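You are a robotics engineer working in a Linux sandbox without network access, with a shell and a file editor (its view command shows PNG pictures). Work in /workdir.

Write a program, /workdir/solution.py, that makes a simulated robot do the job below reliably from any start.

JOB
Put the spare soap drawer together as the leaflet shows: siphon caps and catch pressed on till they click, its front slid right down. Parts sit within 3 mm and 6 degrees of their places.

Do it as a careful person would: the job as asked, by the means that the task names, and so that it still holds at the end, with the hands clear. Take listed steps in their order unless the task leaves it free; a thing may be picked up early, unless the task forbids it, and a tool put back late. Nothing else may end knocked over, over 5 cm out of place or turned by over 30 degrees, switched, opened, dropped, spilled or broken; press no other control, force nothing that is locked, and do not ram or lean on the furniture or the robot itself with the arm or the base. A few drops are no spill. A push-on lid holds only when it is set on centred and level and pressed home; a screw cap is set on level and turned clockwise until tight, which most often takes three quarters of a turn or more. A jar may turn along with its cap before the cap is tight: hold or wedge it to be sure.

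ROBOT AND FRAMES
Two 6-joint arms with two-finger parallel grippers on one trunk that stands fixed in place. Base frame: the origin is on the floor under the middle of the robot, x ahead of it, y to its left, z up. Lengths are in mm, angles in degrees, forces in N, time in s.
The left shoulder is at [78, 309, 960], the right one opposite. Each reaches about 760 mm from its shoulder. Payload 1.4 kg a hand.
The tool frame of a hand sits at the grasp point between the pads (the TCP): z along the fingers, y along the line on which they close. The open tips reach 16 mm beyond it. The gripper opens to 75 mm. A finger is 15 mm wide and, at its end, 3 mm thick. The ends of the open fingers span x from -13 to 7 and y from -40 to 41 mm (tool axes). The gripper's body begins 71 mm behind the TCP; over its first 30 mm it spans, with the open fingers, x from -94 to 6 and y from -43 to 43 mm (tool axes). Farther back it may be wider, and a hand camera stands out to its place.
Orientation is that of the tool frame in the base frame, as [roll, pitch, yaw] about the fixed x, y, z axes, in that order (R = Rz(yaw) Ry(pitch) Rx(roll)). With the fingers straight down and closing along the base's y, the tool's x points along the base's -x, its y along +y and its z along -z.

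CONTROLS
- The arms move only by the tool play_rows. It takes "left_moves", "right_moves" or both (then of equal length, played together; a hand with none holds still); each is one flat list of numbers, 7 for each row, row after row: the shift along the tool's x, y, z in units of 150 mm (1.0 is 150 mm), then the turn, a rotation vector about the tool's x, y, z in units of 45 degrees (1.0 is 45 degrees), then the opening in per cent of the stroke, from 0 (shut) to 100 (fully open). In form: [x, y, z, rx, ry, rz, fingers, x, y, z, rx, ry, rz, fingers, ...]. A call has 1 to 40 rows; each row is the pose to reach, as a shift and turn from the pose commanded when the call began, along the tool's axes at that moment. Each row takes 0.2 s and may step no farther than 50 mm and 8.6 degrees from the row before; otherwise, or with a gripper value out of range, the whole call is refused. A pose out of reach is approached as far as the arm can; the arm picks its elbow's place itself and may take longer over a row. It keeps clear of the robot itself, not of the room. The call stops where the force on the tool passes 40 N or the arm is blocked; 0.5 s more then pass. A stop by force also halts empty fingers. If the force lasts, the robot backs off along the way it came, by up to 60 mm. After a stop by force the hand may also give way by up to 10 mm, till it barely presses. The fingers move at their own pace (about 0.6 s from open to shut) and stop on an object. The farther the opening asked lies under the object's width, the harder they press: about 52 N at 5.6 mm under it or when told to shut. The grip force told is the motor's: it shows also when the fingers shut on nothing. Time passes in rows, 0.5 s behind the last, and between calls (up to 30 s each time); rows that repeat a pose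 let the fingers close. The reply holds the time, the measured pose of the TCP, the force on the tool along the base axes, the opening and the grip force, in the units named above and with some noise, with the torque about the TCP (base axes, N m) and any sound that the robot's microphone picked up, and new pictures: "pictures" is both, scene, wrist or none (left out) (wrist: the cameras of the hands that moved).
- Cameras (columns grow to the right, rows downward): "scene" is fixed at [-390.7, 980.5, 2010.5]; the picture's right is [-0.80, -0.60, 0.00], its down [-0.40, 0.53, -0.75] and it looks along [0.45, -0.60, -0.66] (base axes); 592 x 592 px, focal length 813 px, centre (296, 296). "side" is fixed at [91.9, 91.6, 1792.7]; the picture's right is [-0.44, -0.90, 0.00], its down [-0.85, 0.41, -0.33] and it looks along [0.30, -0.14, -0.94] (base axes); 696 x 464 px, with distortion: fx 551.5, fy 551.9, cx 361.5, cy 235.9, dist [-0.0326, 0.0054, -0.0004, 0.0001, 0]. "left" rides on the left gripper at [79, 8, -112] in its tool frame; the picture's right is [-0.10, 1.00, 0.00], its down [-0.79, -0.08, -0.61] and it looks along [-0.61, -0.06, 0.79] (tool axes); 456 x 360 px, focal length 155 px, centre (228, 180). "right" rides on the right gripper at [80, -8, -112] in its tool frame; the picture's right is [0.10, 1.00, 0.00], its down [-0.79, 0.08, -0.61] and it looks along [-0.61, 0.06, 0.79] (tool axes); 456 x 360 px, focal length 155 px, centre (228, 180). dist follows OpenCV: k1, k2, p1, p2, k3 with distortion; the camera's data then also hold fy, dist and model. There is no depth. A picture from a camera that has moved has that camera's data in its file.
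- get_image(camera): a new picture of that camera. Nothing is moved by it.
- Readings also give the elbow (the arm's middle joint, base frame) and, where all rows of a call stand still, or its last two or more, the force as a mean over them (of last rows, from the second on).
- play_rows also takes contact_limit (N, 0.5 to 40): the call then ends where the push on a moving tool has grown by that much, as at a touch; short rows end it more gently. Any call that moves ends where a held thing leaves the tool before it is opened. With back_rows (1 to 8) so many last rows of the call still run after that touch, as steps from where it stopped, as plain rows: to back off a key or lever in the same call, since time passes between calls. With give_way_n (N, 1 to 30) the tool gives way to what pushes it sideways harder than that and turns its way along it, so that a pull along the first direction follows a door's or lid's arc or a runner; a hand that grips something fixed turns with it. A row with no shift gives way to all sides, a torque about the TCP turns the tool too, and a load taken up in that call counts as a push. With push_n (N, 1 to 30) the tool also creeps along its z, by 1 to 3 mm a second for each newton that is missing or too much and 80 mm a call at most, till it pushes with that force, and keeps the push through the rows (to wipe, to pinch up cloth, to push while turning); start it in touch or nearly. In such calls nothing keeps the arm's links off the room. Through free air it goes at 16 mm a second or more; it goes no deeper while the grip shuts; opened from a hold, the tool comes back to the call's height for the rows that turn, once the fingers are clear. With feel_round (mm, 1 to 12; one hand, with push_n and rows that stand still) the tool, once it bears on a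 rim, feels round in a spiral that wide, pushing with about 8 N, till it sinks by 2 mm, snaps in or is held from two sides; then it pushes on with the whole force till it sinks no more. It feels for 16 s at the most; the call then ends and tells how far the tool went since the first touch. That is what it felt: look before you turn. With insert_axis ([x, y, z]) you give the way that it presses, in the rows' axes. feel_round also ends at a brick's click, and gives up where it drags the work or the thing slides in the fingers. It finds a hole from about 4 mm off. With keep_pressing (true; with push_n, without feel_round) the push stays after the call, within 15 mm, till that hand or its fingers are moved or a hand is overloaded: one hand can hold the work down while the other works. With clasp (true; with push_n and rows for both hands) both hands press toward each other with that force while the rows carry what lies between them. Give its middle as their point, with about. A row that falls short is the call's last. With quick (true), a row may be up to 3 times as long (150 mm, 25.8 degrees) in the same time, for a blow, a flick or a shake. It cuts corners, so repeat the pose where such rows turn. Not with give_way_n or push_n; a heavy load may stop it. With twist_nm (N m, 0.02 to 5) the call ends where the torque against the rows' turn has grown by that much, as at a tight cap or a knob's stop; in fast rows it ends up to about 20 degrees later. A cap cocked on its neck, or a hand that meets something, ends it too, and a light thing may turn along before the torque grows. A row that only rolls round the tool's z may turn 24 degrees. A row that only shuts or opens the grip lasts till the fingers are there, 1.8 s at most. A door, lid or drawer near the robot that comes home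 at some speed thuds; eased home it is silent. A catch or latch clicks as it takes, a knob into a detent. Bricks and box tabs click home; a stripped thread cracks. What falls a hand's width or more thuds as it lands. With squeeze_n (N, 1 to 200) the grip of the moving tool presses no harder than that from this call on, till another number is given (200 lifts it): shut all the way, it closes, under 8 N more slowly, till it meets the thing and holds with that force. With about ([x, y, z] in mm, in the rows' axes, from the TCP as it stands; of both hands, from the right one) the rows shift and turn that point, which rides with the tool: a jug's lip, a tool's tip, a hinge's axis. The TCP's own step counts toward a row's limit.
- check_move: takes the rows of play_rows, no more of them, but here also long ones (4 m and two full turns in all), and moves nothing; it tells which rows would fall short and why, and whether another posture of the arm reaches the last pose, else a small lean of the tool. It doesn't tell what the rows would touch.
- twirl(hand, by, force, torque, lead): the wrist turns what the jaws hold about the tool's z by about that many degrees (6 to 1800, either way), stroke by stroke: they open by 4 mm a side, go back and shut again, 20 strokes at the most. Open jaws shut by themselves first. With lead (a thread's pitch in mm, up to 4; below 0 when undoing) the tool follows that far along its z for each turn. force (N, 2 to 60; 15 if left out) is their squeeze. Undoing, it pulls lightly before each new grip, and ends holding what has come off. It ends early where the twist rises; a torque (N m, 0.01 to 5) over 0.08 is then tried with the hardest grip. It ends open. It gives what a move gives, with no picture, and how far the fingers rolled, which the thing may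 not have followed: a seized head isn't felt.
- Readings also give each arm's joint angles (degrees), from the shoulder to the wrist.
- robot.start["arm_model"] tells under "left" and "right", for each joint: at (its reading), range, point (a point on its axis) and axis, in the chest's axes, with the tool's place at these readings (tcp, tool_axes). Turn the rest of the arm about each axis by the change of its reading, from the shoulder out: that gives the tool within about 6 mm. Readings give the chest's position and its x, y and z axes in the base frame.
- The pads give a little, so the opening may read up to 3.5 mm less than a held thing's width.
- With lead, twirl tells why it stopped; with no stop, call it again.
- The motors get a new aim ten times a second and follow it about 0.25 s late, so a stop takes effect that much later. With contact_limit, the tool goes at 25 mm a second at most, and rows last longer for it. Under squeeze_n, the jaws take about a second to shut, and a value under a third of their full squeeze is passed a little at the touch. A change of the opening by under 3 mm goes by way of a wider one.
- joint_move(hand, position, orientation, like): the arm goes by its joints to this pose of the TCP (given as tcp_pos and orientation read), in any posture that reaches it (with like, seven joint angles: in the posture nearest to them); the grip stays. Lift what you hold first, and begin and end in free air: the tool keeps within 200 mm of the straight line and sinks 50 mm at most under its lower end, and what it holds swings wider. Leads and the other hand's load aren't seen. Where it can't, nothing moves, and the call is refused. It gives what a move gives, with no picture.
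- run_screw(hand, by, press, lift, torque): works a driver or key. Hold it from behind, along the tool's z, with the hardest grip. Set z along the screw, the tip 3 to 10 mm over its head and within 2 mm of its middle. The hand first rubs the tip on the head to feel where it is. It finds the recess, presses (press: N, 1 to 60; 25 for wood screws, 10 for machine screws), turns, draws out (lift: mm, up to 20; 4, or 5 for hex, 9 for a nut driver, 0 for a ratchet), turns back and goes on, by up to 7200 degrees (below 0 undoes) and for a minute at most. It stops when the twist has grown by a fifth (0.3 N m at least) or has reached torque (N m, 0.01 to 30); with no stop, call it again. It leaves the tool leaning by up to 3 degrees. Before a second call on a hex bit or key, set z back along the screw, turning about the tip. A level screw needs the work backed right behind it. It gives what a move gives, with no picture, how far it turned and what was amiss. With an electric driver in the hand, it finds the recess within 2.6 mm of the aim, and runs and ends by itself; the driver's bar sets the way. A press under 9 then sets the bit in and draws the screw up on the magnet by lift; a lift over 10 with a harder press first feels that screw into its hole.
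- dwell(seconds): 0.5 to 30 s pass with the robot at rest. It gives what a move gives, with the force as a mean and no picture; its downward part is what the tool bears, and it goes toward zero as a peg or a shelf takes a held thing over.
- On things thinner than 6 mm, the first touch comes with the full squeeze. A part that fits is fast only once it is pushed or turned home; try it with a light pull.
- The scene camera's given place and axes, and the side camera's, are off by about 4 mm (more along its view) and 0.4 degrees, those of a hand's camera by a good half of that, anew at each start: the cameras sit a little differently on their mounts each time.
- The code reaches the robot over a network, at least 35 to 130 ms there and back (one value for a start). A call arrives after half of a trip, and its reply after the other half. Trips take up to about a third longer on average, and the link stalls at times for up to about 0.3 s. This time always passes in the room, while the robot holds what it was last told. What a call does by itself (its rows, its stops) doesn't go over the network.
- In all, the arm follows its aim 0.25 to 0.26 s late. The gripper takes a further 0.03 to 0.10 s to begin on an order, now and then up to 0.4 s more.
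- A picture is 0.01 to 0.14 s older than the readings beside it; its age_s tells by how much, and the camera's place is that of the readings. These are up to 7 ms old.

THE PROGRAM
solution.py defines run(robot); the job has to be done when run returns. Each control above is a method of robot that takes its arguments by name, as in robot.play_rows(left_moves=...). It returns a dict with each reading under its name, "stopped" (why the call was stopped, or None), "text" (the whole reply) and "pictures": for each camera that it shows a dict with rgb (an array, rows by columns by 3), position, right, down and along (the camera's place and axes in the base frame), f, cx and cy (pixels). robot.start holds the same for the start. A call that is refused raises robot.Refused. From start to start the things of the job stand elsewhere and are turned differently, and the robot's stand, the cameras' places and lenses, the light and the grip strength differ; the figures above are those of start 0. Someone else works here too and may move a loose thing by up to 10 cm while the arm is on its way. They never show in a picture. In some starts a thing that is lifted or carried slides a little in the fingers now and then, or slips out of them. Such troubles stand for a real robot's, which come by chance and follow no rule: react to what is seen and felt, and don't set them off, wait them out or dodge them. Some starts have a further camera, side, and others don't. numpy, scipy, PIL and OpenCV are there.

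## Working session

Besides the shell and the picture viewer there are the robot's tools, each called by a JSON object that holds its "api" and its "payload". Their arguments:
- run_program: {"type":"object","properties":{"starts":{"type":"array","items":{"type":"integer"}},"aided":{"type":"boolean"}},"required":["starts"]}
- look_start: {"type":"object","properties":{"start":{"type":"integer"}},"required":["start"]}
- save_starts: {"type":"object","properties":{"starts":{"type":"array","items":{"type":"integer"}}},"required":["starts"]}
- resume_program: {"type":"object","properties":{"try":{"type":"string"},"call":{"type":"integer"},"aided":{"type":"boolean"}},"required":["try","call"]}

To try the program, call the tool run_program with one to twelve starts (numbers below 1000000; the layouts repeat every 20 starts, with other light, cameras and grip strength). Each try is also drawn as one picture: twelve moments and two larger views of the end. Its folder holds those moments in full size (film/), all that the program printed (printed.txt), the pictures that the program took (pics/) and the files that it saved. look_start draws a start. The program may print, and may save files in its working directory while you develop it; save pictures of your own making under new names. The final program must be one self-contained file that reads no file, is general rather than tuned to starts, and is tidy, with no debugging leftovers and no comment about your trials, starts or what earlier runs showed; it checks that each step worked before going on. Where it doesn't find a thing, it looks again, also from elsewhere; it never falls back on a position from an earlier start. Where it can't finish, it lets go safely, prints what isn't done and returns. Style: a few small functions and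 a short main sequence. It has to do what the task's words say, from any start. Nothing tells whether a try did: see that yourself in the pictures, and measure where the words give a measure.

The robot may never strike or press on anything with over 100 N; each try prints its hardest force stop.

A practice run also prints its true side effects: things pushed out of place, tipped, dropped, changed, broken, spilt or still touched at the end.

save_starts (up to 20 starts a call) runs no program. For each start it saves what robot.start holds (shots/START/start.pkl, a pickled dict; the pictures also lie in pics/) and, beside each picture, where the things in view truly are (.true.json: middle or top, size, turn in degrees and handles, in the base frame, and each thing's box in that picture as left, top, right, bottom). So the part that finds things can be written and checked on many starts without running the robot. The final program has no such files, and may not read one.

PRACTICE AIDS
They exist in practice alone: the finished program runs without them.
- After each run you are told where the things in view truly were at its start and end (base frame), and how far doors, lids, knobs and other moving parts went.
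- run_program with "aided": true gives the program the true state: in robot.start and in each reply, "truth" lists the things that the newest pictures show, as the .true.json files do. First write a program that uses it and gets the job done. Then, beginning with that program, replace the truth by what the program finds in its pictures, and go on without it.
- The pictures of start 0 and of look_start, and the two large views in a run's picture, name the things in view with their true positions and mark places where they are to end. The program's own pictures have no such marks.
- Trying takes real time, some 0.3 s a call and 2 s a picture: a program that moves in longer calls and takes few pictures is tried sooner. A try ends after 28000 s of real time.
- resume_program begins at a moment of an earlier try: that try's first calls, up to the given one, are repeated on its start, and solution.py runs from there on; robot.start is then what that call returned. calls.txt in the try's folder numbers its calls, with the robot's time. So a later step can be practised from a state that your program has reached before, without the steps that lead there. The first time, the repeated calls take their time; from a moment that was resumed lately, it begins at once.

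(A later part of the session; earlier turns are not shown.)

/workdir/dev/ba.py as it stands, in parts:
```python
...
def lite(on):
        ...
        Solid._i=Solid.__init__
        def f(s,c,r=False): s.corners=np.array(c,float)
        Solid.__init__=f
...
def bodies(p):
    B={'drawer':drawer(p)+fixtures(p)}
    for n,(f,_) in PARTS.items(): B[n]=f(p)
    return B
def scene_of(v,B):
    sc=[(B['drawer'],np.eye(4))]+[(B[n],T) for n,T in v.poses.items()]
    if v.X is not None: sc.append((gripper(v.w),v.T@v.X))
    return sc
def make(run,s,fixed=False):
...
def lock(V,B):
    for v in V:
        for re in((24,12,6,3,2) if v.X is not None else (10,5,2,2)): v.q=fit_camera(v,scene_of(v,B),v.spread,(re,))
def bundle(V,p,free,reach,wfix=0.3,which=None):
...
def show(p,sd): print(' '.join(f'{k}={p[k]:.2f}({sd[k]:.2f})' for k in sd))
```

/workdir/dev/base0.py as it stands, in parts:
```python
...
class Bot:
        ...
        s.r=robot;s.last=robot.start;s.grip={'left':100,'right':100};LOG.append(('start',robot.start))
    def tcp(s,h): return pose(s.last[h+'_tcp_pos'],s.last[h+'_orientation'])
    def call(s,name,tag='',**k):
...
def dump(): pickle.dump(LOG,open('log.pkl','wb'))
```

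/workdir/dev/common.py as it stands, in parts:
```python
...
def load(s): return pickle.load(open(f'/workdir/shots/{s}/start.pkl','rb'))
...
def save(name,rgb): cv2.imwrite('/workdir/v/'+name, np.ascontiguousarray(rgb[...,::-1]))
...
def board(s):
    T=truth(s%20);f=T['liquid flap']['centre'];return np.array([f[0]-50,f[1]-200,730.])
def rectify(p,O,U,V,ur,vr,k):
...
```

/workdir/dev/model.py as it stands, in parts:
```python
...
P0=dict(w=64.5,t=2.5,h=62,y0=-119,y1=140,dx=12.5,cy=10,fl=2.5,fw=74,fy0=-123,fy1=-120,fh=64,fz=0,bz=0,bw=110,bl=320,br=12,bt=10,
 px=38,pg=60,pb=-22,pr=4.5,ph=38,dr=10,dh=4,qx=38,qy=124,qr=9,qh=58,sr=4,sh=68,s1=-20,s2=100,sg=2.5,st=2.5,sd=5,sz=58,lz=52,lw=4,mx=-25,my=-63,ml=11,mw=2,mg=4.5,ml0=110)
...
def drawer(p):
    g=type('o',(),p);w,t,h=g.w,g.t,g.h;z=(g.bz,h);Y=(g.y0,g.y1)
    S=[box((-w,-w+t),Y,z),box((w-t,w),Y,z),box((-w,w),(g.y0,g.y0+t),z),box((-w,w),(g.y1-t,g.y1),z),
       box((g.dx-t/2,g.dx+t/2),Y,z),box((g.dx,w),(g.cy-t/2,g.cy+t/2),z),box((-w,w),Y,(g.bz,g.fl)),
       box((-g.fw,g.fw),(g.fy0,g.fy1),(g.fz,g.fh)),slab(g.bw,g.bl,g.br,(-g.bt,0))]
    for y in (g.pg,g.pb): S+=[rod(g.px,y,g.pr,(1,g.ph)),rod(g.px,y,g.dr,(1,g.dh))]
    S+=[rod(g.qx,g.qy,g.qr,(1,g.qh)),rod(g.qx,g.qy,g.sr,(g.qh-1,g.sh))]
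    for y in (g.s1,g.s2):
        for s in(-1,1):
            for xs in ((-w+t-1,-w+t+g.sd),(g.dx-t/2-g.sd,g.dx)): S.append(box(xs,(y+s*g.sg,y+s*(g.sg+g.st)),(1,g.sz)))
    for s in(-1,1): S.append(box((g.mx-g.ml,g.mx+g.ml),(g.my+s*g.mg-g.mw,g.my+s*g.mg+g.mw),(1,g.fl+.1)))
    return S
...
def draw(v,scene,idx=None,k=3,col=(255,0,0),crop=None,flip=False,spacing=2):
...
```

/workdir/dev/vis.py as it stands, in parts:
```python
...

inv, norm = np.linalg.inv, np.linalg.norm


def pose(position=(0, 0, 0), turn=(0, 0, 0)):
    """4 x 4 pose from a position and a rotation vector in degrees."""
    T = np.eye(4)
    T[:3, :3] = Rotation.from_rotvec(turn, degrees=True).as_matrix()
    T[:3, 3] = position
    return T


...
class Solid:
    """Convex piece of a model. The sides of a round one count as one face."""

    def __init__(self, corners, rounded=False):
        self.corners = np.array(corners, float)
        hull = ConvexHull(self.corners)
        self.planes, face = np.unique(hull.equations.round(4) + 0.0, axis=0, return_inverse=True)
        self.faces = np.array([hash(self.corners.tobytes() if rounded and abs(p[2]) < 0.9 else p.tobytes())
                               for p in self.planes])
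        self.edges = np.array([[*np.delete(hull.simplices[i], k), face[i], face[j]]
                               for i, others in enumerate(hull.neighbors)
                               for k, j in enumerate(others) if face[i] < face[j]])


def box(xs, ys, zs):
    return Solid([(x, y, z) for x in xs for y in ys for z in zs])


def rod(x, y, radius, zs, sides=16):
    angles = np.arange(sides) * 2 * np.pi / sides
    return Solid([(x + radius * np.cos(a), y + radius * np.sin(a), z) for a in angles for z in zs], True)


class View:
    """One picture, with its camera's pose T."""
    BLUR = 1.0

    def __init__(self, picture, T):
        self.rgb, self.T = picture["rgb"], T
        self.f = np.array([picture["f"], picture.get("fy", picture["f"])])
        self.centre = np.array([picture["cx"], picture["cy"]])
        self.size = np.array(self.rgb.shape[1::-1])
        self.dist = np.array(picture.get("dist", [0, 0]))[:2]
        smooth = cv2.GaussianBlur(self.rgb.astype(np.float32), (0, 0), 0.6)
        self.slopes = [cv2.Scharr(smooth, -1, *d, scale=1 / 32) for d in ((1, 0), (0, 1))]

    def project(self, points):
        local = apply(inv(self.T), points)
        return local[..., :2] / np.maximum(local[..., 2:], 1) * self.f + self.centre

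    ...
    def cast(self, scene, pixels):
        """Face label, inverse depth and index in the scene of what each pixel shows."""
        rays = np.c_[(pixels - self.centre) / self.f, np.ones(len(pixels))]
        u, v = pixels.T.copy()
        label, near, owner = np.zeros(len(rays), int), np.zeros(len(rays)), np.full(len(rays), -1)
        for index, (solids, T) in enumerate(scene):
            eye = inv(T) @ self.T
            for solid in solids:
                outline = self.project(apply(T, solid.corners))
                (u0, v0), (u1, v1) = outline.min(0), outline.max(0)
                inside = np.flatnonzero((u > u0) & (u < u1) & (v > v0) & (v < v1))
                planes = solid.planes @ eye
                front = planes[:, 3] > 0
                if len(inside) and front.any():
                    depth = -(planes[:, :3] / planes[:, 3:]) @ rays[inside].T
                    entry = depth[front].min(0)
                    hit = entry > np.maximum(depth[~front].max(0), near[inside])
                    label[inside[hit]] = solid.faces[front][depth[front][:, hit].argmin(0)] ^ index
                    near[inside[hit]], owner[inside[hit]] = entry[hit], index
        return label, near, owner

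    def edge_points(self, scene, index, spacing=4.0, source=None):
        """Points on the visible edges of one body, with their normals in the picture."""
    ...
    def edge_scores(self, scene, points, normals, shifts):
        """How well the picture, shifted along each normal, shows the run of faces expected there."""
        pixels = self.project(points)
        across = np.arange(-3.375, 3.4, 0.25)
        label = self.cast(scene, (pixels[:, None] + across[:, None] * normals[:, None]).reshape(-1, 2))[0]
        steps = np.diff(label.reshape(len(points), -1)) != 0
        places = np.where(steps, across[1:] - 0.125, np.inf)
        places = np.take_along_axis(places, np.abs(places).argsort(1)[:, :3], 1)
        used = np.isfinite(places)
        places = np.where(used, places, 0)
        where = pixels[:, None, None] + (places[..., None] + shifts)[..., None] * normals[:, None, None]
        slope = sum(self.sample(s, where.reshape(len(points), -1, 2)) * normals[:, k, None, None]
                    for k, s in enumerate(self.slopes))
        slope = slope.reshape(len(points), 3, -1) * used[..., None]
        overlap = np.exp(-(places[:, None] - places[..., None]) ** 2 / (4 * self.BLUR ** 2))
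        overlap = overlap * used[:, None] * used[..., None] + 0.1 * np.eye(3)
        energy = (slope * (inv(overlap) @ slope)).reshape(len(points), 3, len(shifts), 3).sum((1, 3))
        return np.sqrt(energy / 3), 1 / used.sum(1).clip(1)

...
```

```bash
cd /workdir/dev; sed -i '1i import os; os.environ["OPENBLAS_NUM_THREADS"]="1"; os.environ["OMP_NUM_THREADS"]="1"' common.py; cat > t3.py <<'E'
from ba import *
V,p=pickle.load(open('ba1.pkl','rb'));B=bodies(p)
print([(i,v.name) for i,v in enumerate(V)][16:50])
def both(i,crop,k=5):
    v=V[i];a=draw(v,scene_of(v,B),range(1+len(v.poses)),k=k,crop=crop,flip=True,spacing=1.5);b=draw(v,scene_of(v,B),[],k=k,crop=crop,flip=True)
    return np.hstack([b,a])
save('a.png',np.vstack([both(27,(110,0,300,170)),both(30,(150,0,340,170))]))
E
python3 t3.py
```

```text
[(16, (3, 1, 'right')), (17, (4, 12, 'left')), (18, (4, 12, 'left')), (19, (4, 12, 'left')), (20, (4, 12, 'left')), (21, (4, 12, 'left')), (22, (4, 12, 'left')), (23, (4, 12, 'left')), (24, (4, 12, 'left')), (25, (4, 12, 'left')), (26, (4, 12, 'left')), (27, (4, 12, 'left')), (28, (4, 12, 'left')), (29, (4, 12, 'left')), (30, (4, 12, 'left')), (31, (4, 12, 'left')), (32, (4, 12, 'left')), (33, (4, 12, 'right')), (34, (4, 12, 'right')), (35, (4, 12, 'right')), (36, (4, 12, 'right')), (37, (4, 12, 'right')), (38, (4, 12, 'right')), (39, (4, 12, 'right')), (40, (4, 12, 'right')), (41, (4, 12, 'right')), (42, (4, 12, 'right')), (43, (4, 12, 'right')), (44, (4, 12, 'right')), (45, (4, 12, 'right')), (46, (4, 12, 'right')), (47, (0, 0, 'side')), (48, (0, 1, 'scene')), (49, (0, 1, 'side'))]
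```

View /workdir/v/a.png

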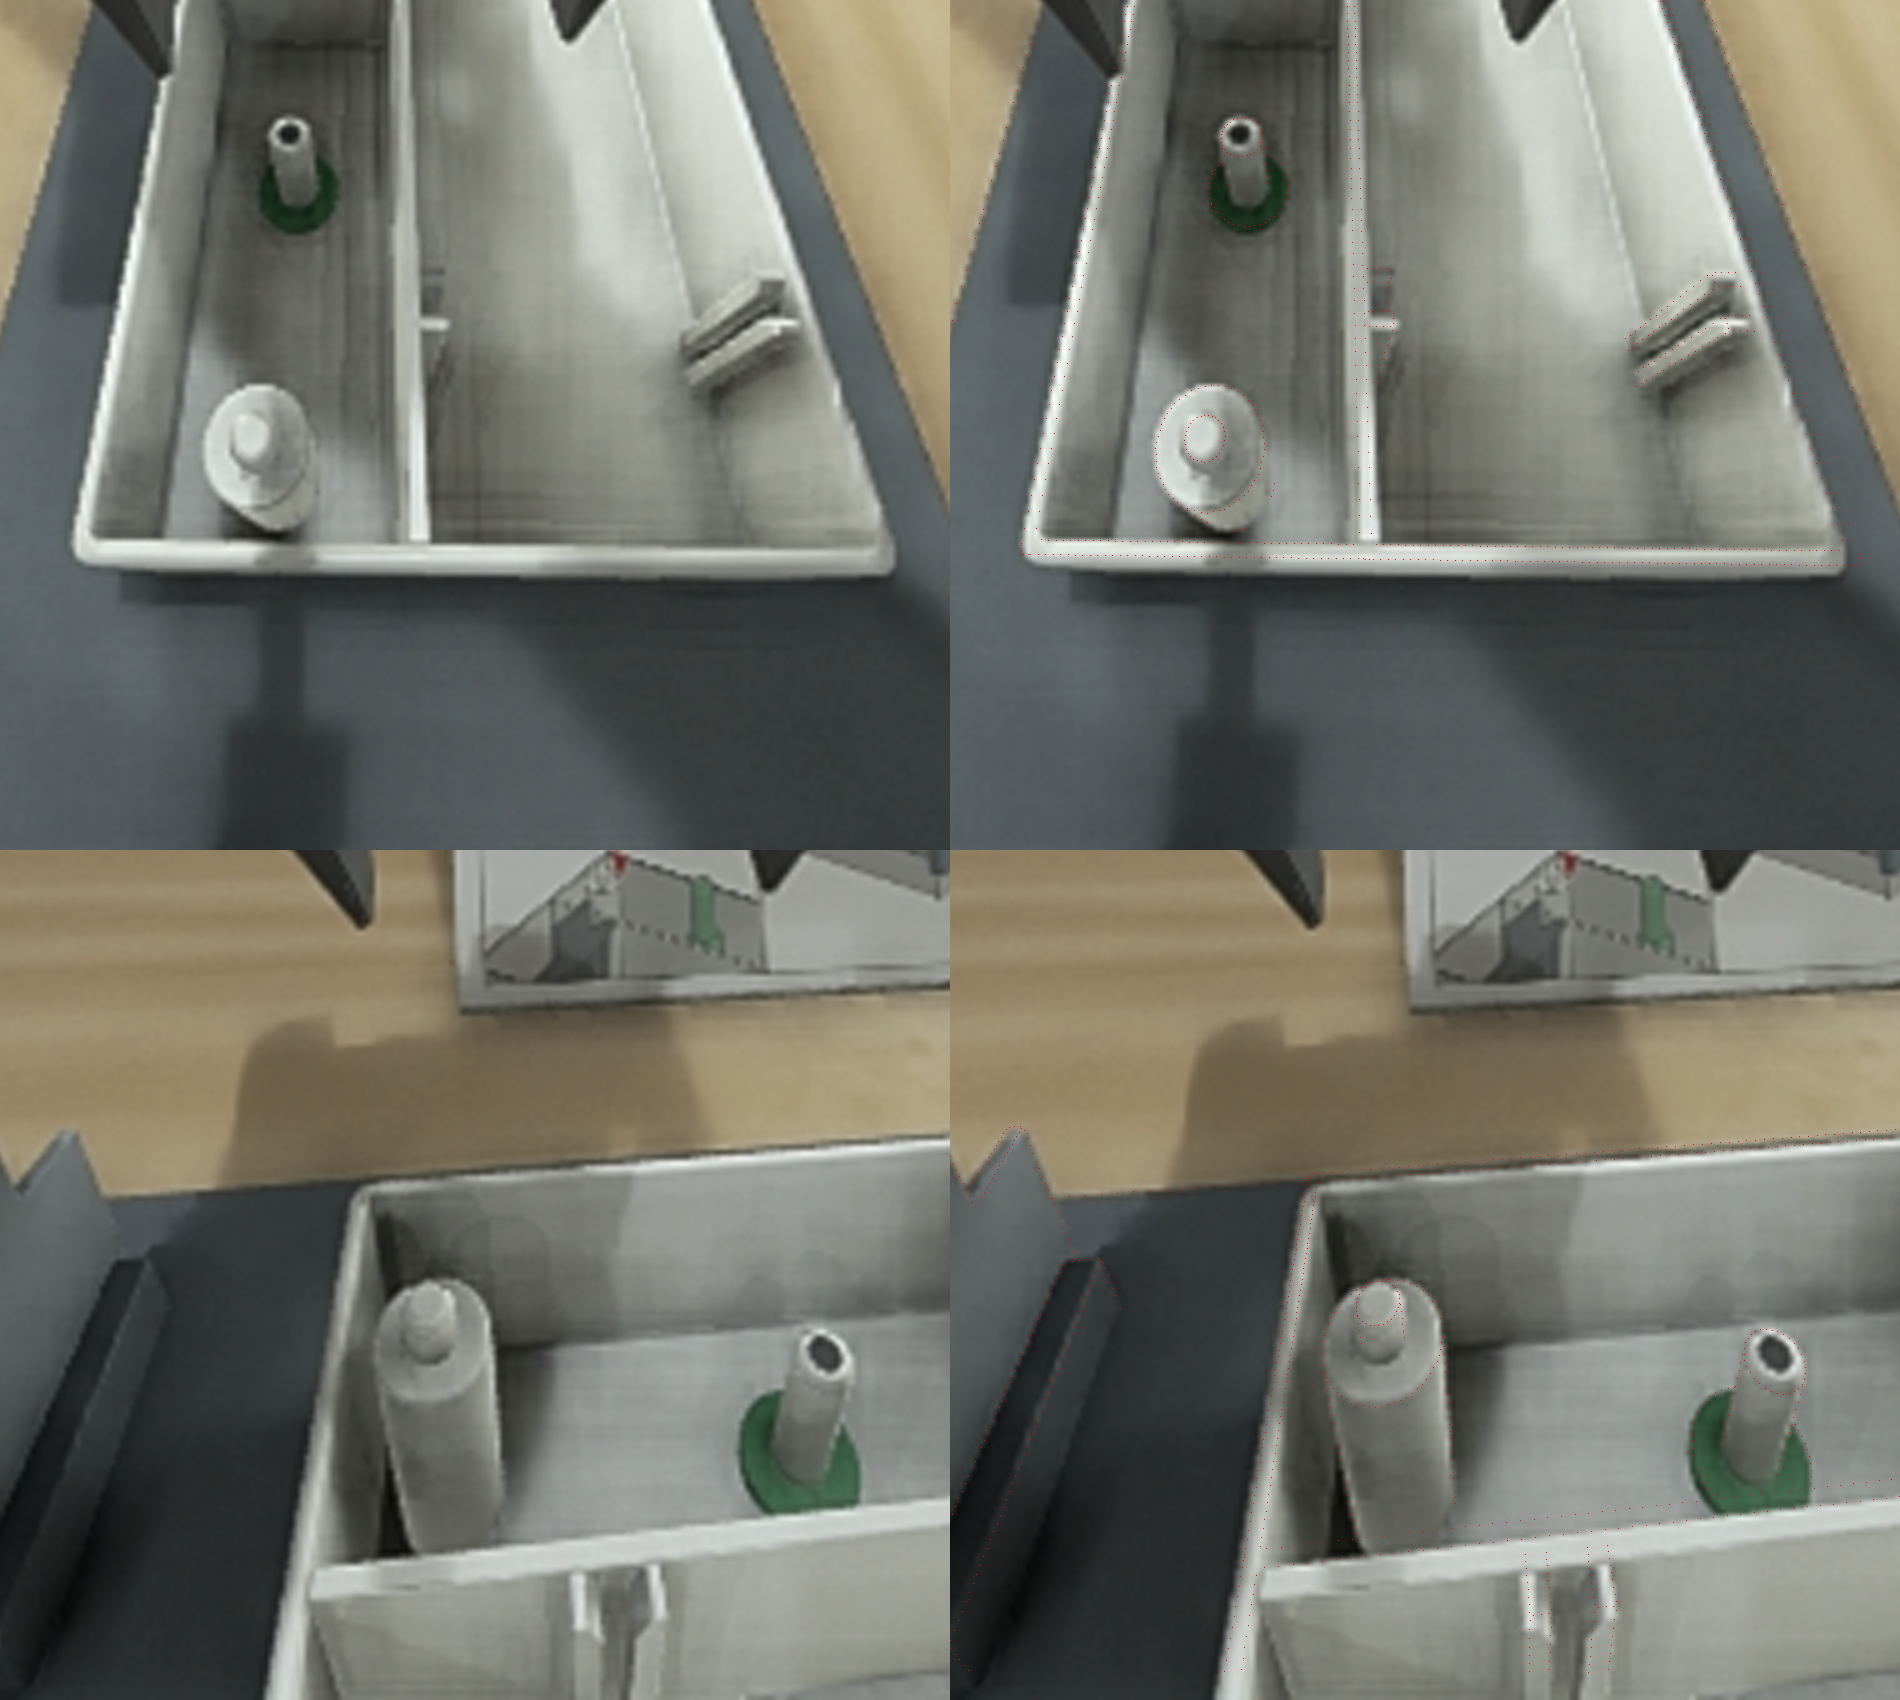

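```bash
cd /workdir/dev; python3 - <<'E'
s=open('vis.py').read()
s=s.replace('''    BLUR = 1.0

''','\n')
s=s.replace('''        overlap = np.exp(-(places[:, None] - places[..., None]) ** 2 / (4 * self.BLUR ** 2))
        overlap = overlap * used[:, None] * used[..., None] + 0.1 * np.eye(3)
''','''        overlap = np.exp(-0.5 * ((places[:, None] - places[..., None]) / self.blur) ** 2)
        overlap = overlap * used[:, None] * used[..., None] + 0.05 * np.eye(3)
''')
s=s.replace('''for d in ((1, 0), (0, 1))]
''','''for d in ((1, 0), (0, 1))]
        sharp, soft = (np.hypot(*[cv2.GaussianBlur(s[..., 1], (0, 0), k) for s in self.slopes]) for k in (0.1, 1))
        crest = (soft > 8) & (soft >= cv2.dilate(soft, np.ones((3, 3))))
        self.blur = np.clip(np.percentile(sharp[crest] / soft[crest], 30) ** 2 - 1, 0.3, 1.6) ** -0.5
''')
s=s.replace("planes[:, :3] / planes[:, 3:]","planes[:, :3] / (planes[:, 3:] + 1e-9)")
open('vis.py','w').write(s)
s=open('model.py').read()
s=s.replace("box((g.dx-t/2,g.dx+t/2),Y,z),box((g.dx,w),(g.cy-t/2,g.cy+t/2),z)","box((g.dx-g.dt/2,g.dx+g.dt/2),Y,(g.bz,g.dz)),box((g.dx,w),(g.cy-g.dt/2,g.cy+g.dt/2),(g.bz,g.cz))")
s=s.replace("""S.append(box(xs,(y+s*g.sg,y+s*(g.sg+g.st)),(1,g.sz)))""","""S+=[box(xs,(y+s*g.sg,y+s*(g.sg+g.st)),(g.bz+1,g.sz)),Solid([(x,y+s*a,b) for x in xs for a,b in((g.sg,g.sz),(g.sg+g.st,g.sz),(g.sm,g.sz2),(g.sm2,g.sz2))])]""")
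s=s.replace("((-w+t-1,-w+t+g.sd),(g.dx-t/2-g.sd,g.dx))","((-w+t-1,g.sx1),(g.sx2,g.dx))")
s=s.replace("(1,g.ph))","(g.bz+1,g.ph))").replace("(1,g.dh))]","(g.bz+1,g.dh)),rod(g.px,y,g.pi,(g.ph-1,g.ph+.05))]").replace("(1,g.qh)","(g.bz+1,g.qh)").replace("(1,g.fl+.1)","(g.bz+1,g.fl+.1)")
s+='''
P0.update(dict(dt=2.5,dz=59,cz=59,sm=4,sm2=6,sz2=56,sz=51,sx1=-57,sx2=5,pi=2.5,fl=6,bz=3,t=2.5,h=59.5,y1=139,dx=11.5,fh=60.3,fz=3,br=15,bt=9,px=37,pb=-24.5,pr=5,ph=39.5,dr=10.8,dh=9,qx=37,qh=55.5,sr=3.5,sh=64,s1=-21,s2=99.5,sg=2.2,mx=-26,my=-68,cr=9.1,cs=5.3,rr=15,rh=12,kl=31.5,kw=7.6,fpw=34.2,fph=55,hg=2,ht=8,hw=30,gw=81.5,g1=2.6,g2=11,gi=68,go=81,g3=10.4,gb=64,rx=-50,ry1=190,ry2=210,rz=4))
'''
open('model.py','w').write(s)
E
cat > t2.py <<'E'
from ba import *
V=make(3,1)+make(4,12)
for s in (0,1,4,5,7,8,10,11,12,14,16,17,18): V+=make(0,s,True)
print([round(float(v.blur),2) for v in V][::3])
p=dict(P0);lock(V,bodies(p))
V=[v for v in V if v.q>.5]
free=[k for k in p if k not in('bw','hh','ml0','lz','lw','ct','gh','kh','fth','sd') and k[0]!='o']
for re in(5,3,3,2,2): sd=bundle(V,p,free,re)
lock(V,bodies(p))
for re in(3,2,2): sd=bundle(V,p,free,re)
show(p,sd)
pickle.dump((V,p),open('ba1.pkl','wb'))
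E
time python3 t2.py; sed -i 's/both(27,(110,0,300,170)),both(30,(150,0,340,170))/both(31,(100,0,290,170)),both(22,(0,0,190,170))/' t3.py; python3 t3.py >/dev/null
```

```text
[1.25, 1.28, 1.26, 1.27, 1.26, 1.24, 0.92, 0.9, 0.91, 0.9, 0.92, 0.9, 0.97, 0.95, 0.99, 0.96, 0.98, 0.97, 0.86, 0.91, 0.79, 0.95, 0.8, 0.95, 0.95, 0.95, 0.92]
reach 5 mad 0.304 q 0.679
reach 3 mad 0.283 q 0.692
reach 3 mad 0.282 q 0.695
reach 2 mad 0.269 q 0.694
reach 2 mad 0.263 q 0.697
reach 3 mad 0.257 q 0.706
reach 2 mad 0.237 q 0.71
reach 2 mad 0.227 q 0.719
w=64.59(0.02) t=1.84(0.02) h=56.14(0.04) y0=-118.59(0.05) y1=139.47(0.04) dx=12.32(0.04) cy=10.13(0.06) fl=3.46(0.17) fw=74.03(0.06) fy0=-122.68(0.05) fy1=-120.01(0.05) fh=57.05(0.06) fz=1.95(0.13) bz=2.45(0.07) bl=319.92(0.04) br=14.82(0.16) bt=7.67(0.13) px=36.79(0.04) pg=60.08(0.05) pb=-24.90(0.06) pr=4.85(0.03) ph=41.20(0.08) dr=10.89(0.04) dh=8.67(0.16) qx=36.90(0.05) qy=123.85(0.06) qr=9.12(0.03) qh=55.57(0.11) sr=3.28(0.07) sh=64.77(0.12) s1=-19.91(0.06) s2=99.80(0.06) sg=2.00(0.05) st=1.87(0.09) sz=49.68(0.11) mx=-26.31(0.06) my=-69.03(0.07) ml=11.37(0.06) mw=2.44(0.05) mg=4.78(0.05) cr=9.33(0.04) ch=37.54(0.12) cs=5.43(0.03) rr=15.08(0.04) rh=12.50(0.10) kr=9.03(0.05) kl=31.12(0.10) kw=7.57(0.05) kz=9.57(0.38) kt=17.41(0.17) fpw=34.16(0.05) fph=54.56(0.09) ftw=15.92(0.05) fpt=1.50(0.03) hg=1.88(0.05) ht=8.15(0.06) hw=29.63(0.07) gw=81.18(0.07) g0=-11.47(0.05) g1=2.64(0.05) g2=11.17(0.06) gi=67.68(0.05) go=80.98(0.06) gt=68.18(0.07) gb=66.05(0.10) g3=11.17(0.06) rx=-48.00(0.48) ry1=187.87(0.24) ry2=208.74(0.22) rl=28.33(0.48) rw=2.17(0.16) rz=1.83(0.24) dt=2.36(0.03) dz=57.11(0.10) cz=55.85(0.08) sm=3.82(0.06) sm2=5.38(0.07) sz2=54.41(0.10) sx1=-57.00(0.04) sx2=4.61(0.05) pi=2.37(0.04)
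real	3m21.466s
user	3m20.068s
sys	0m2.757s
```

View /workdir/v/a.png

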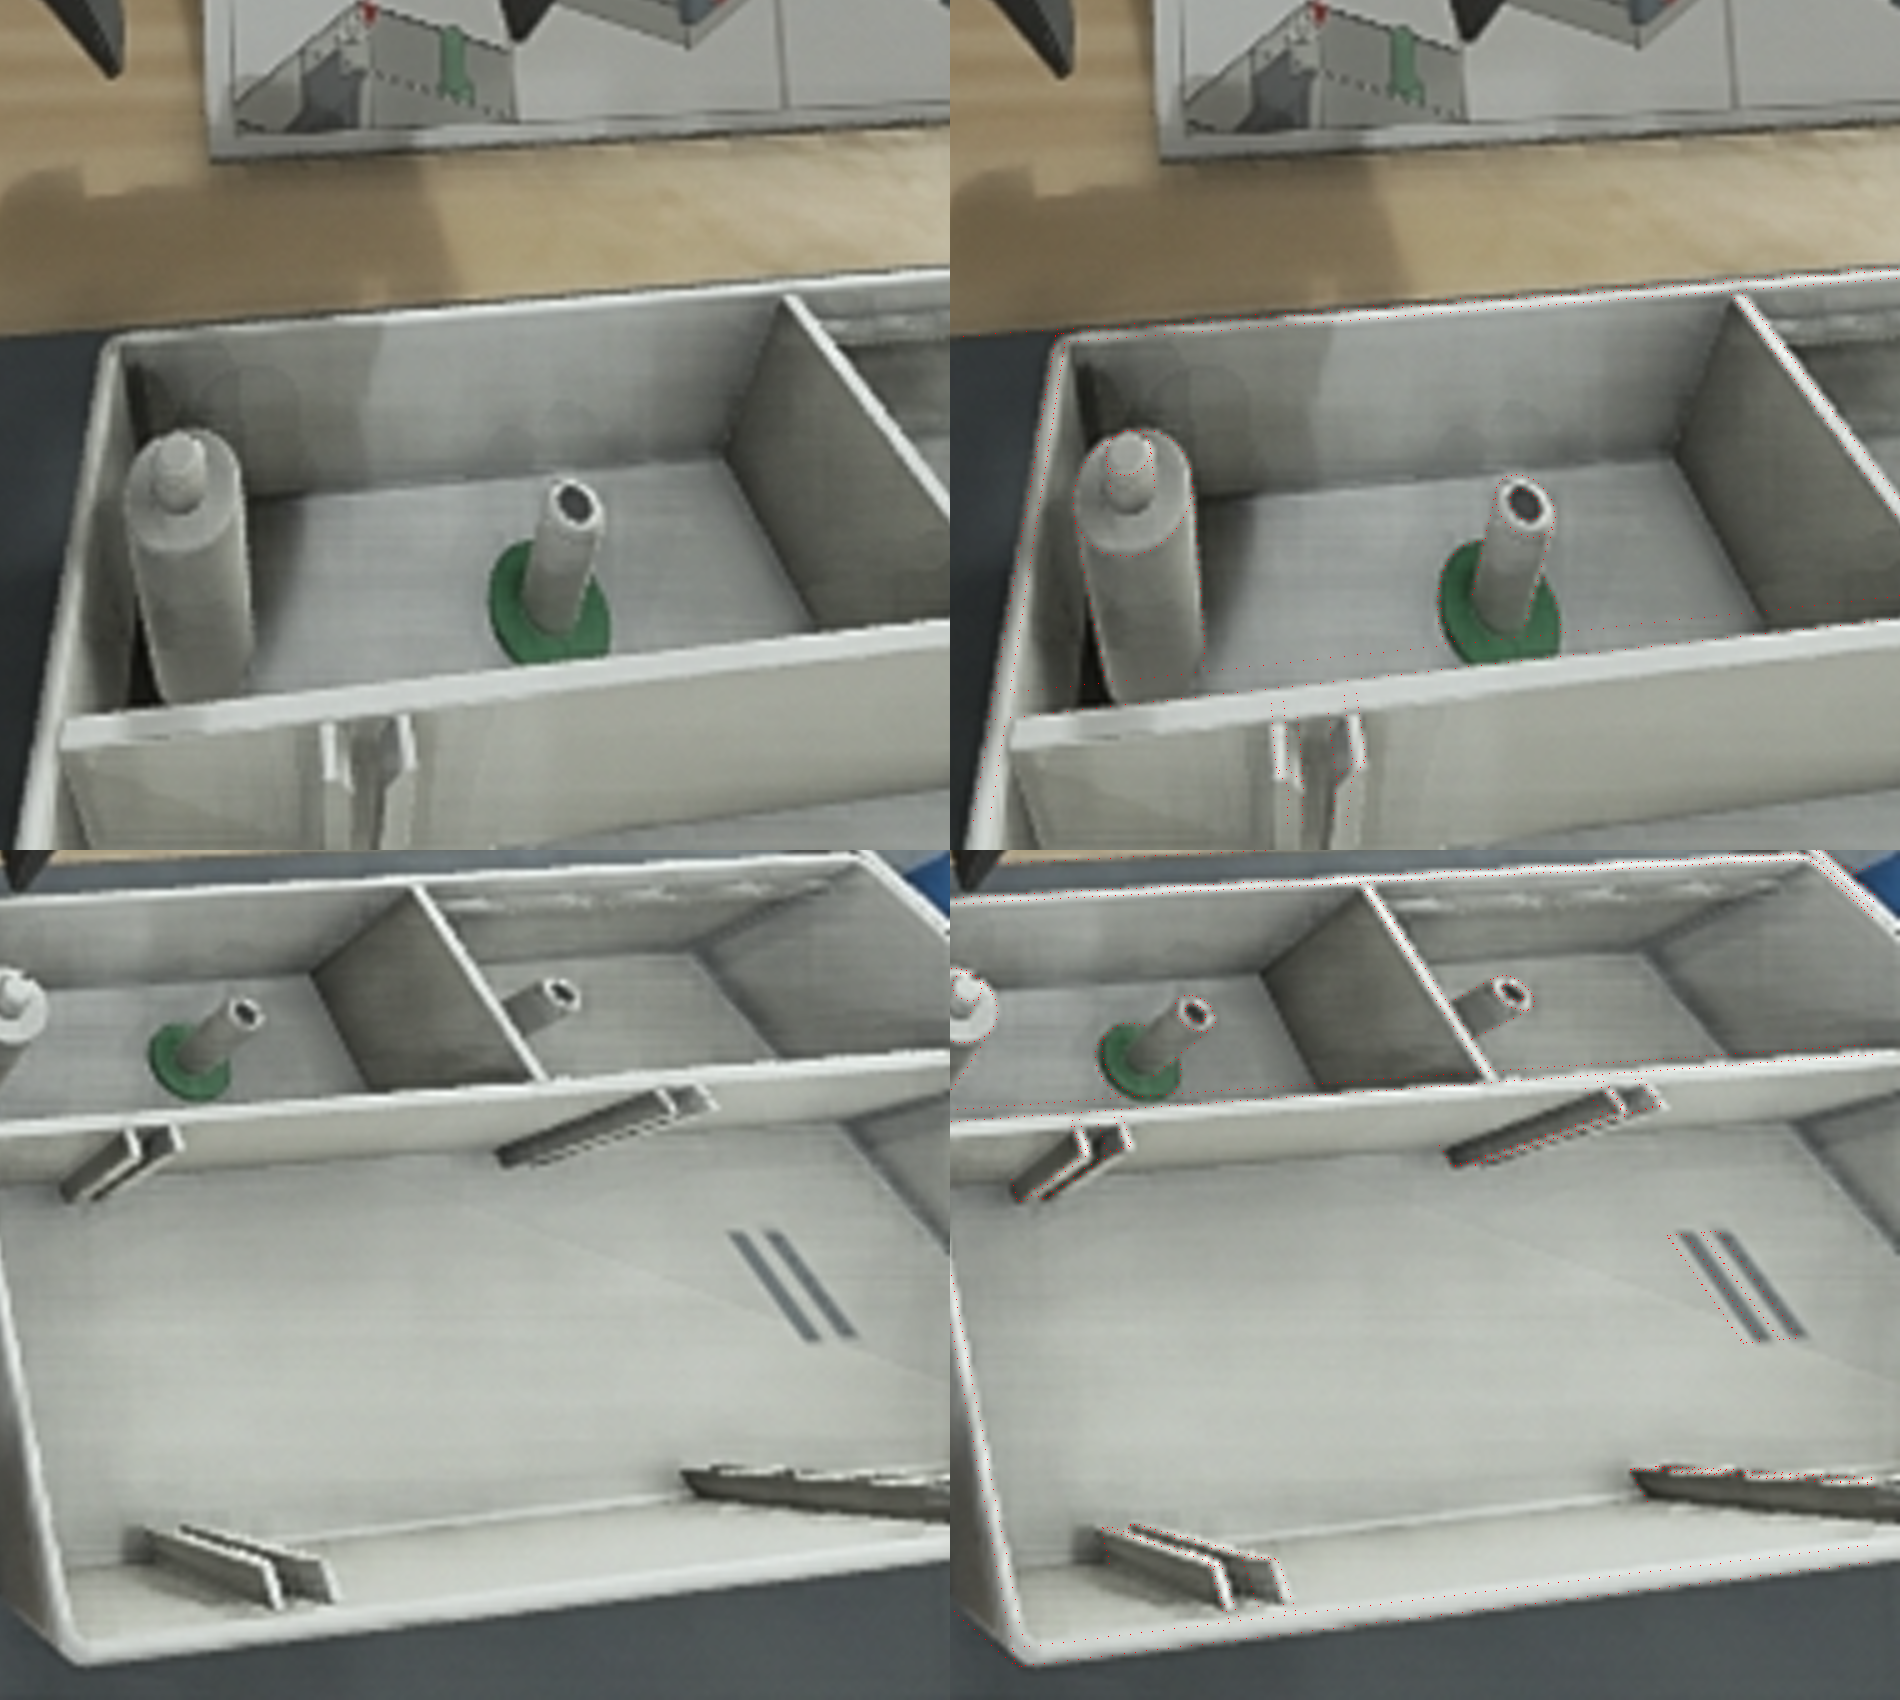

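```bash
cd /workdir/dev; python3 - <<'E'
s=open('vis.py').read()
s=s.replace("def __init__(self, corners, rounded=False):","def __init__(self, corners, colour, rounded=False, lit=0):")
s=s.replace('''        self.edges = np''','''        self.colours = np.array(colour) + lit * (self.planes[:, 2:3] > 0.9)
        self.edges = np''')
s=s.replace('''def box(xs, ys, zs):
    return Solid([(x, y, z) for x in xs for y in ys for z in zs])''','''def box(xs, ys, zs, colour, lit=0):
    return Solid([(x, y, z) for x in xs for y in ys for z in zs], colour, lit=lit)''')
s=s.replace("def rod(x, y, radius, zs, sides=16):","def rod(x, y, radius, zs, colour, sides=16):").replace("for z in zs], True)","for z in zs], colour, True)")
s=s.replace("label, near, owner = np.zeros(len(rays), int), np.zeros(len(rays)), np.full(len(rays), -1)","label, near, colour = np.zeros(len(rays), int), np.zeros(len(rays)), np.tile(WOOD, (len(rays), 1))")
s=s.replace('''                    label[inside[hit]] = solid.faces[front][depth[front][:, hit].argmin(0)] ^ index
                    near[inside[hit]], owner[inside[hit]] = entry[hit], index
        return label, near, owner''','''                    face, inside = np.flatnonzero(front)[depth[front][:, hit].argmin(0)], inside[hit]
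                    label[inside], near[inside], colour[inside] = solid.faces[face] ^ index, entry[hit], solid.colours[face]
        return label, near, colour''')
s=s.replace('''        label = self.cast(scene, (pixels[:, None] + across[:, None] * normals[:, None]).reshape(-1, 2))[0]
''','''        label, _, colour = self.cast(scene, (pixels[:, None] + across[:, None] * normals[:, None]).reshape(-1, 2))
''')
s=s.replace('''        places = np.take_along_axis(places, np.abs(places).argsort(1)[:, :3], 1)
''','''        nearest = np.arange(len(points))[:, None], np.abs(places).argsort(1)[:, :3]
        places, contrast = places[nearest], np.diff(colour.reshape(len(points), -1, 3), axis=1)[nearest]
        contrast = contrast - 0.8 * contrast.mean(2, keepdims=True)
''')
s=s.replace('''        slope = slope.reshape(len(points), 3, -1) * used[..., None]
''','''        slope = slope.reshape(len(points), 3, -1, 3)
        agrees = used[..., None] & ((slope * contrast[:, :, None]).sum(3) >= 0)
        slope = (slope * agrees[..., None]).reshape(len(points), 3, -1)
''')
s=s.replace('''inv, norm = np.linalg.inv, np.linalg.norm
''','''inv, norm = np.linalg.inv, np.linalg.norm
WOOD, WHITE, SLATE, BLACK = (190, 155, 105), (170, 170, 170), (80, 80, 80), (40, 40, 40)
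GREEN, BLUE, ORANGE, GREY, SILVER = (55, 140, 70), (55, 115, 185), (215, 110, 45), (80, 80, 80), (150, 160, 170)
''')
open('vis.py','w').write(s)
E
cat > model.py <<'E'
from vis import *
P0=dict(w=64.6,t=2.5,h=56,y0=-118.6,y1=139.6,dx=11,cy=10,fl=4,fw=74,fy0=-122.7,fy1=-120,fh=56.5,fz=1,bz=1,bw=110,bl=320,br=15,bt=8,
 px=37,pg=60,pb=-25,pr=4.85,ph=41,dr=10.9,dh=7,dz0=4,qx=37,qy=124,qr=9.1,qh=55.5,sr=3.3,sh=64.5,s1=-20,s2=100,sg=2,st=2.5,sz=49,mx=-26.3,my=-70,ml=11.4,mw=2.1,mg=4.6,mz=4.1,
 dt=2.5,dz=56,cz=56,sm=4,sm2=5.5,sz2=54,sx1=-57,sx2=4.5,pi=2.4,lw=3,lz=50,lz0=46,
 cr=9.33,ch=37.5,cs=5.43,ct=69,rr=15,rh=12.5,kr=9,kh=18,kl=31.5,kw=7.6,kz=13,kt=17.5,fpw=34.2,fph=54.6,ftw=16,fth=74,fpt=1.5,hg=1.9,ht=8.1,hh=18,hw=29.7,
 ol=62,ow=24.5,ot=3,ofl=18,ofw=3,ofh=28,ofx=0,oh1=-32,oh2=48,ohy=12,ohr=7.5,ohr2=7.5,
 gw=81.3,gh=78,g0=-11.5,g1=2.6,g2=11.2,gi=67.7,go=81,gt=68,gb=65,g3=11, rx=-50,ry1=188,ry2=208,rl=28,rw=2.2,rz=4)
def G(p): return type('o',(),p)
def slab(hx,hy,r,zs,c):
    a=np.radians(np.linspace(0,90,5))
    return Solid([(sx*(hx-r+r*np.cos(t)),sy*(hy-r+r*np.sin(t)),z) for sx in(-1,1) for sy in(-1,1) for t in a for z in zs],c,True)
def drawer(p):
    g=G(p);w,t,h=g.w,g.t,g.h;z=(g.bz,h);Y=(g.y0,g.y1);W=WHITE
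    S=[box(*a,W,30) for a in (((-w,-w+t),Y,z),((w-t,w),Y,z),((-w,w),(g.y0,g.y0+t),z),((-w,w),(g.y1-t,g.y1),z),
       ((g.dx-g.dt/2,g.dx+g.dt/2),Y,(g.bz,g.dz)),((g.dx,w),(g.cy-g.dt/2,g.cy+g.dt/2),(g.bz,g.cz)),((-g.fw,g.fw),(g.fy0,g.fy1),(g.fz,g.fh)))]
    S+=[box((-w,w),Y,(g.bz,g.fl),W),slab(g.bw,g.bl,g.br,(-g.bt,0),SLATE)]
    for y,c in ((g.pg,GREEN),(g.pb,BLUE)): S+=[rod(g.px,y,g.pr,(g.bz+1,g.ph),W),rod(g.px,y,g.dr,(g.bz+1,g.dh),c),rod(g.px,y,g.pi,(g.ph-1,g.ph+.05),BLACK)]
    S+=[rod(g.qx,g.qy,g.qr,(g.bz+1,g.qh),W),rod(g.qx,g.qy,g.sr,(g.qh-1,g.sh),W)]
    for y in (g.s1,g.s2):
        for s in(-1,1):
            for xs in ((-w+t-1,g.sx1),(g.sx2,g.dx)): S+=[box(xs,(y+s*g.sg,y+s*(g.sg+g.st)),(g.bz+1,g.sz),W),Solid([(x,y+s*a,b) for x in xs for a,b in((g.sg,g.sz),(g.sg+g.st,g.sz),(g.sm,g.sz2),(g.sm2,g.sz2))],W,lit=30)]
    for s in(-1,1): S.append(box((g.mx-g.ml,g.mx+g.ml),(g.my+s*g.mg-g.mw,g.my+s*g.mg+g.mw),(g.bz+1,g.fl+.1),SLATE))
    return S
def cap(p,c): g=G(p);return [rod(0,0,g.cr,(0,g.ch),c),rod(0,0,g.cs,(g.ch-1,g.ct),c)]
def catch(p): g=G(p);return [rod(0,0,g.kr,(0,g.kh),ORANGE),box((0,g.kl),(-g.kw,g.kw),(g.kz,g.kt),ORANGE)]
def plate(p,c): g=G(p);return [box((-g.fpt,g.fpt),(-g.fpw,g.fpw),(0,g.fph),c),box((-g.fpt,g.fpt),(-g.ftw,g.ftw),(g.fph-1,g.fth),c)]
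def cover(p):
    g=G(p);return [box((-g.ol,g.ol),(-g.ow,g.ow),(0,g.ot),BLUE),box((g.ofx-g.ofl,g.ofx+g.ofl),(-g.ofw,g.ofw),(1,g.ofh),BLUE),rod(g.oh1,0,g.ohr,(1,g.ot+.05),SLATE),rod(g.oh2,g.ohy,g.ohr2,(1,g.ot+.05),SLATE),rod(g.oh2,-g.ohy,g.ohr2,(1,g.ot+.05),SLATE)]
def front(p):
    g=G(p);S=[box((-g.g1,-g.g0),(-g.gw,g.gw),(0,g.gh),SILVER),box((-g.g3,0),(-g.go,g.go),(g.gb,g.gt),SILVER)]
    for s in(-1,1): S.append(box((-g.g2,0),(s*g.gi,s*g.go),(0,g.gt),SILVER))
    return S
def fixtures(p):
    g=G(p);S=[rod(x,-200,g.rr,(-1,g.rh),SLATE) for x in(5,70)]
    for y in(200,275):
        for s in(-1,1): S.append(box((50-g.hw,50+g.hw),(y+s*g.hg,y+s*(g.hg+g.ht)),(-1,g.hh),SLATE))
    for y in (g.ry1,g.ry2): S.append(box((g.rx-g.rl,g.rx+g.rl),(y-g.rw,y+g.rw),(-1,g.rz),SLATE))
    return S
PARTS={'green siphon cap':(lambda p:cap(p,GREEN),(0,0,34.5)),'blue siphon cap':(lambda p:cap(p,BLUE),(0,0,34.5)),'release catch':(catch,(11.5,0,9)),'liquid flap':(lambda p:plate(p,GREY),(0,0,37)),'lint comb':(lambda p:plate(p,BLACK),(0,0,37)),'softener cover':(cover,(0,0,14)),'drawer front':(front,(0,0,39))}
def truepose(t,O):
    T=pose(np.array(t['centre'])-O,(0,0,t['yaw']))@pose(-np.array(PARTS[t['name']][1]))
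    if t['tilt']==0: T[2,3]=t['foot_top_z'][0]-730
    return T
def cam(p,origin):
    T=np.eye(4);T[:3,:3]=Rotation.from_matrix(np.c_[p['right'],p['down'],p['along']]).as_matrix();T[:3,3]=p['position']-origin
    return T
def draw(v,scene,idx=None,k=3,col=(255,0,0),crop=None,flip=False,spacing=2):
    im=cv2.resize(v.rgb,None,fx=k,fy=k,interpolation=cv2.INTER_CUBIC)
    for i in (range(len(scene)) if idx is None else idx):
        P,n=v.edge_points(scene,i,spacing)
        q=v.project(P);r2=(((q-v.centre)/v.f)**2).sum(-1,keepdims=True)
        q=v.centre+(q-v.centre)*(1+r2*(v.dist[0]+r2*v.dist[1]))
        for x,y in q*k: im[int(y):int(y)+1+(k>3),int(x):int(x)+1+(k>3)]=col
    if crop: im=im[crop[1]*k:crop[3]*k,crop[0]*k:crop[2]*k]
    return np.ascontiguousarray(im[::-1,::-1]) if flip else im
def tcp(r,h):
    T=np.eye(4);T[:3,:3]=Rotation.from_euler('xyz',r[h+'_orientation'],degrees=True).as_matrix();T[:3,3]=r[h+'_tcp_pos'];return T
def gripper(w):
    S=[box((-94,6),(-45,45),(-110,-69),BLACK),box((-80,-10),(-35,35),(-250,-100),BLACK)]
    for s in(-1,1):
        S.append(Solid([(x,s*(w/2+y),z) for x,y,z in [(-13,-1,17),(7,-1,17),(7,4,17),(-13,4,17),(7,-1,-72),(7,28,-72),(-94,-1,-72),(-94,28,-72)]],BLACK))
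    return S
E
sed -i 's/def f(s,c,r=False)/def f(s,c,*a,**k)/' ba.py
cat > t2.py <<'E'
from ba import *
V=make(3,1)[::2]+make(4,12)
for s in (0,1,4,5,8,10,12,14,16,17): V+=make(0,s,True)
p=dict(P0);lock(V,bodies(p))
V=[v for v in V if v.q>.5]
free=[k for k in p if k not in('bw','hh','mz','dz0','lz0','lz','lw','ct','gh','kh','fth','sd') and k[0]!='o']
for re in(4,3,2): sd=bundle(V,p,free,re,.15)
show(p,sd)
lock(V,bodies(p))
for re in(3,2,2,2): sd=bundle(V,p,free,re,.15)
show(p,sd)
pickle.dump((V,p),open('ba1.pkl','wb'))
E
time python3 t2.py; sed -i 's/both(31,(100,0,290,170)),both(22,(0,0,190,170))/both(24,(100,0,290,170)),both(14,(0,0,190,170))/' t3.py; python3 t3.py >/dev/null
```

```text
reach 4 mad 0.219 q 0.741
reach 3 mad 0.201 q 0.749
reach 2 mad 0.183 q 0.753
w=64.74(0.02) t=2.48(0.02) h=55.82(0.05) y0=-119.63(0.05) y1=139.64(0.04) dx=10.06(0.03) cy=9.82(0.06) fl=5.38(0.09) fw=73.97(0.07) fy0=-123.02(0.05) fy1=-120.51(0.05) fh=56.60(0.07) fz=3.17(0.11) bz=2.65(0.11) bl=319.84(0.05) br=14.81(0.18) bt=7.61(0.18) px=36.66(0.04) pg=60.01(0.06) pb=-25.10(0.06) pr=4.94(0.03) ph=41.16(0.08) dr=11.10(0.04) dh=7.93(0.14) qx=36.78(0.05) qy=123.81(0.06) qr=9.17(0.03) qh=55.57(0.11) sr=3.47(0.07) sh=64.52(0.12) s1=-19.99(0.07) s2=99.92(0.06) sg=2.27(0.05) st=2.74(0.09) sz=48.54(0.13) mx=-26.57(0.06) my=-70.00(0.05) ml=11.53(0.06) mw=2.40(0.03) mg=4.76(0.03) dt=2.68(0.02) dz=55.82(0.09) cz=55.63(0.07) sm=3.92(0.07) sm2=5.29(0.08) sz2=54.45(0.10) sx1=-57.08(0.04) sx2=3.54(0.04) pi=2.45(0.04) cr=9.22(0.05) ch=37.72(0.13) cs=5.52(0.04) rr=15.22(0.04) rh=12.71(0.10) kr=9.04(0.05) kl=31.04(0.09) kw=7.57(0.05) kz=14.13(0.32) kt=18.04(0.17) fpw=34.20(0.06) fph=54.71(0.10) ftw=15.96(0.05) fpt=1.50(0.03) hg=1.83(0.05) ht=8.15(0.07) hw=29.63(0.07) gw=80.96(0.08) g0=-11.70(0.05) g1=2.49(0.05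) g2=11.00(0.09) gi=67.69(0.06) go=80.98(0.08) gt=67.70(0.09) gb=64.79(0.10) g3=11.49(0.06) rx=-49.72(0.54) ry1=188.77(0.35) ry2=207.88(0.22) rl=26.47(0.54) rw=2.72(0.17) rz=4.42(0.32)
reach 3 mad 0.195 q 0.745
reach 2 mad 0.182 q 0.744
reach 2 mad 0.182 q 0.742
reach 2 mad 0.183 q 0.741
w=64.71(0.02) t=2.47(0.02) h=55.95(0.05) y0=-119.87(0.05) y1=139.65(0.04) dx=10.07(0.03) cy=9.88(0.06) fl=5.25(0.09) fw=73.91(0.07) fy0=-123.12(0.05) fy1=-120.36(0.05) fh=56.24(0.07) fz=3.32(0.11) bz=2.71(0.11) bl=319.88(0.05) br=14.84(0.17) bt=7.35(0.19) px=36.67(0.04) pg=60.05(0.06) pb=-25.07(0.06) pr=4.97(0.03) ph=41.19(0.08) dr=11.10(0.04) dh=7.97(0.14) qx=36.82(0.05) qy=123.82(0.06) qr=9.16(0.03) qh=55.61(0.11) sr=3.56(0.06) sh=64.47(0.12) s1=-19.95(0.06) s2=99.98(0.06) sg=2.25(0.05) st=3.30(0.09) sz=47.62(0.13) mx=-26.55(0.06) my=-69.99(0.05) ml=11.52(0.06) mw=2.40(0.03) mg=4.77(0.03) dt=2.69(0.02) dz=55.87(0.09) cz=55.69(0.07) sm=3.93(0.07) sm2=5.15(0.07) sz2=54.39(0.10) sx1=-57.04(0.04) sx2=3.47(0.04) pi=2.46(0.04) cr=9.14(0.05) ch=37.71(0.13) cs=5.61(0.04) rr=15.20(0.04) rh=12.72(0.10) kr=9.12(0.06) kl=30.92(0.09) kw=7.52(0.05) kz=14.33(0.35) kt=18.31(0.17) fpw=34.24(0.06) fph=54.80(0.11) ftw=15.95(0.05) fpt=1.49(0.03) hg=1.84(0.05) ht=8.14(0.07) hw=29.63(0.07) gw=80.92(0.08) g0=-11.73(0.05) g1=2.55(0.05) g2=10.95(0.09) gi=67.68(0.06) go=81.02(0.07) gt=67.56(0.09) gb=64.77(0.10) g3=11.50(0.06) rx=-50.37(0.44) ry1=189.55(0.33) ry2=207.73(0.23) rl=26.25(0.44) rw=2.72(0.18) rz=4.66(0.34)
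real	2m50.243s
user	2m49.654s
sys	0m2.027s
```

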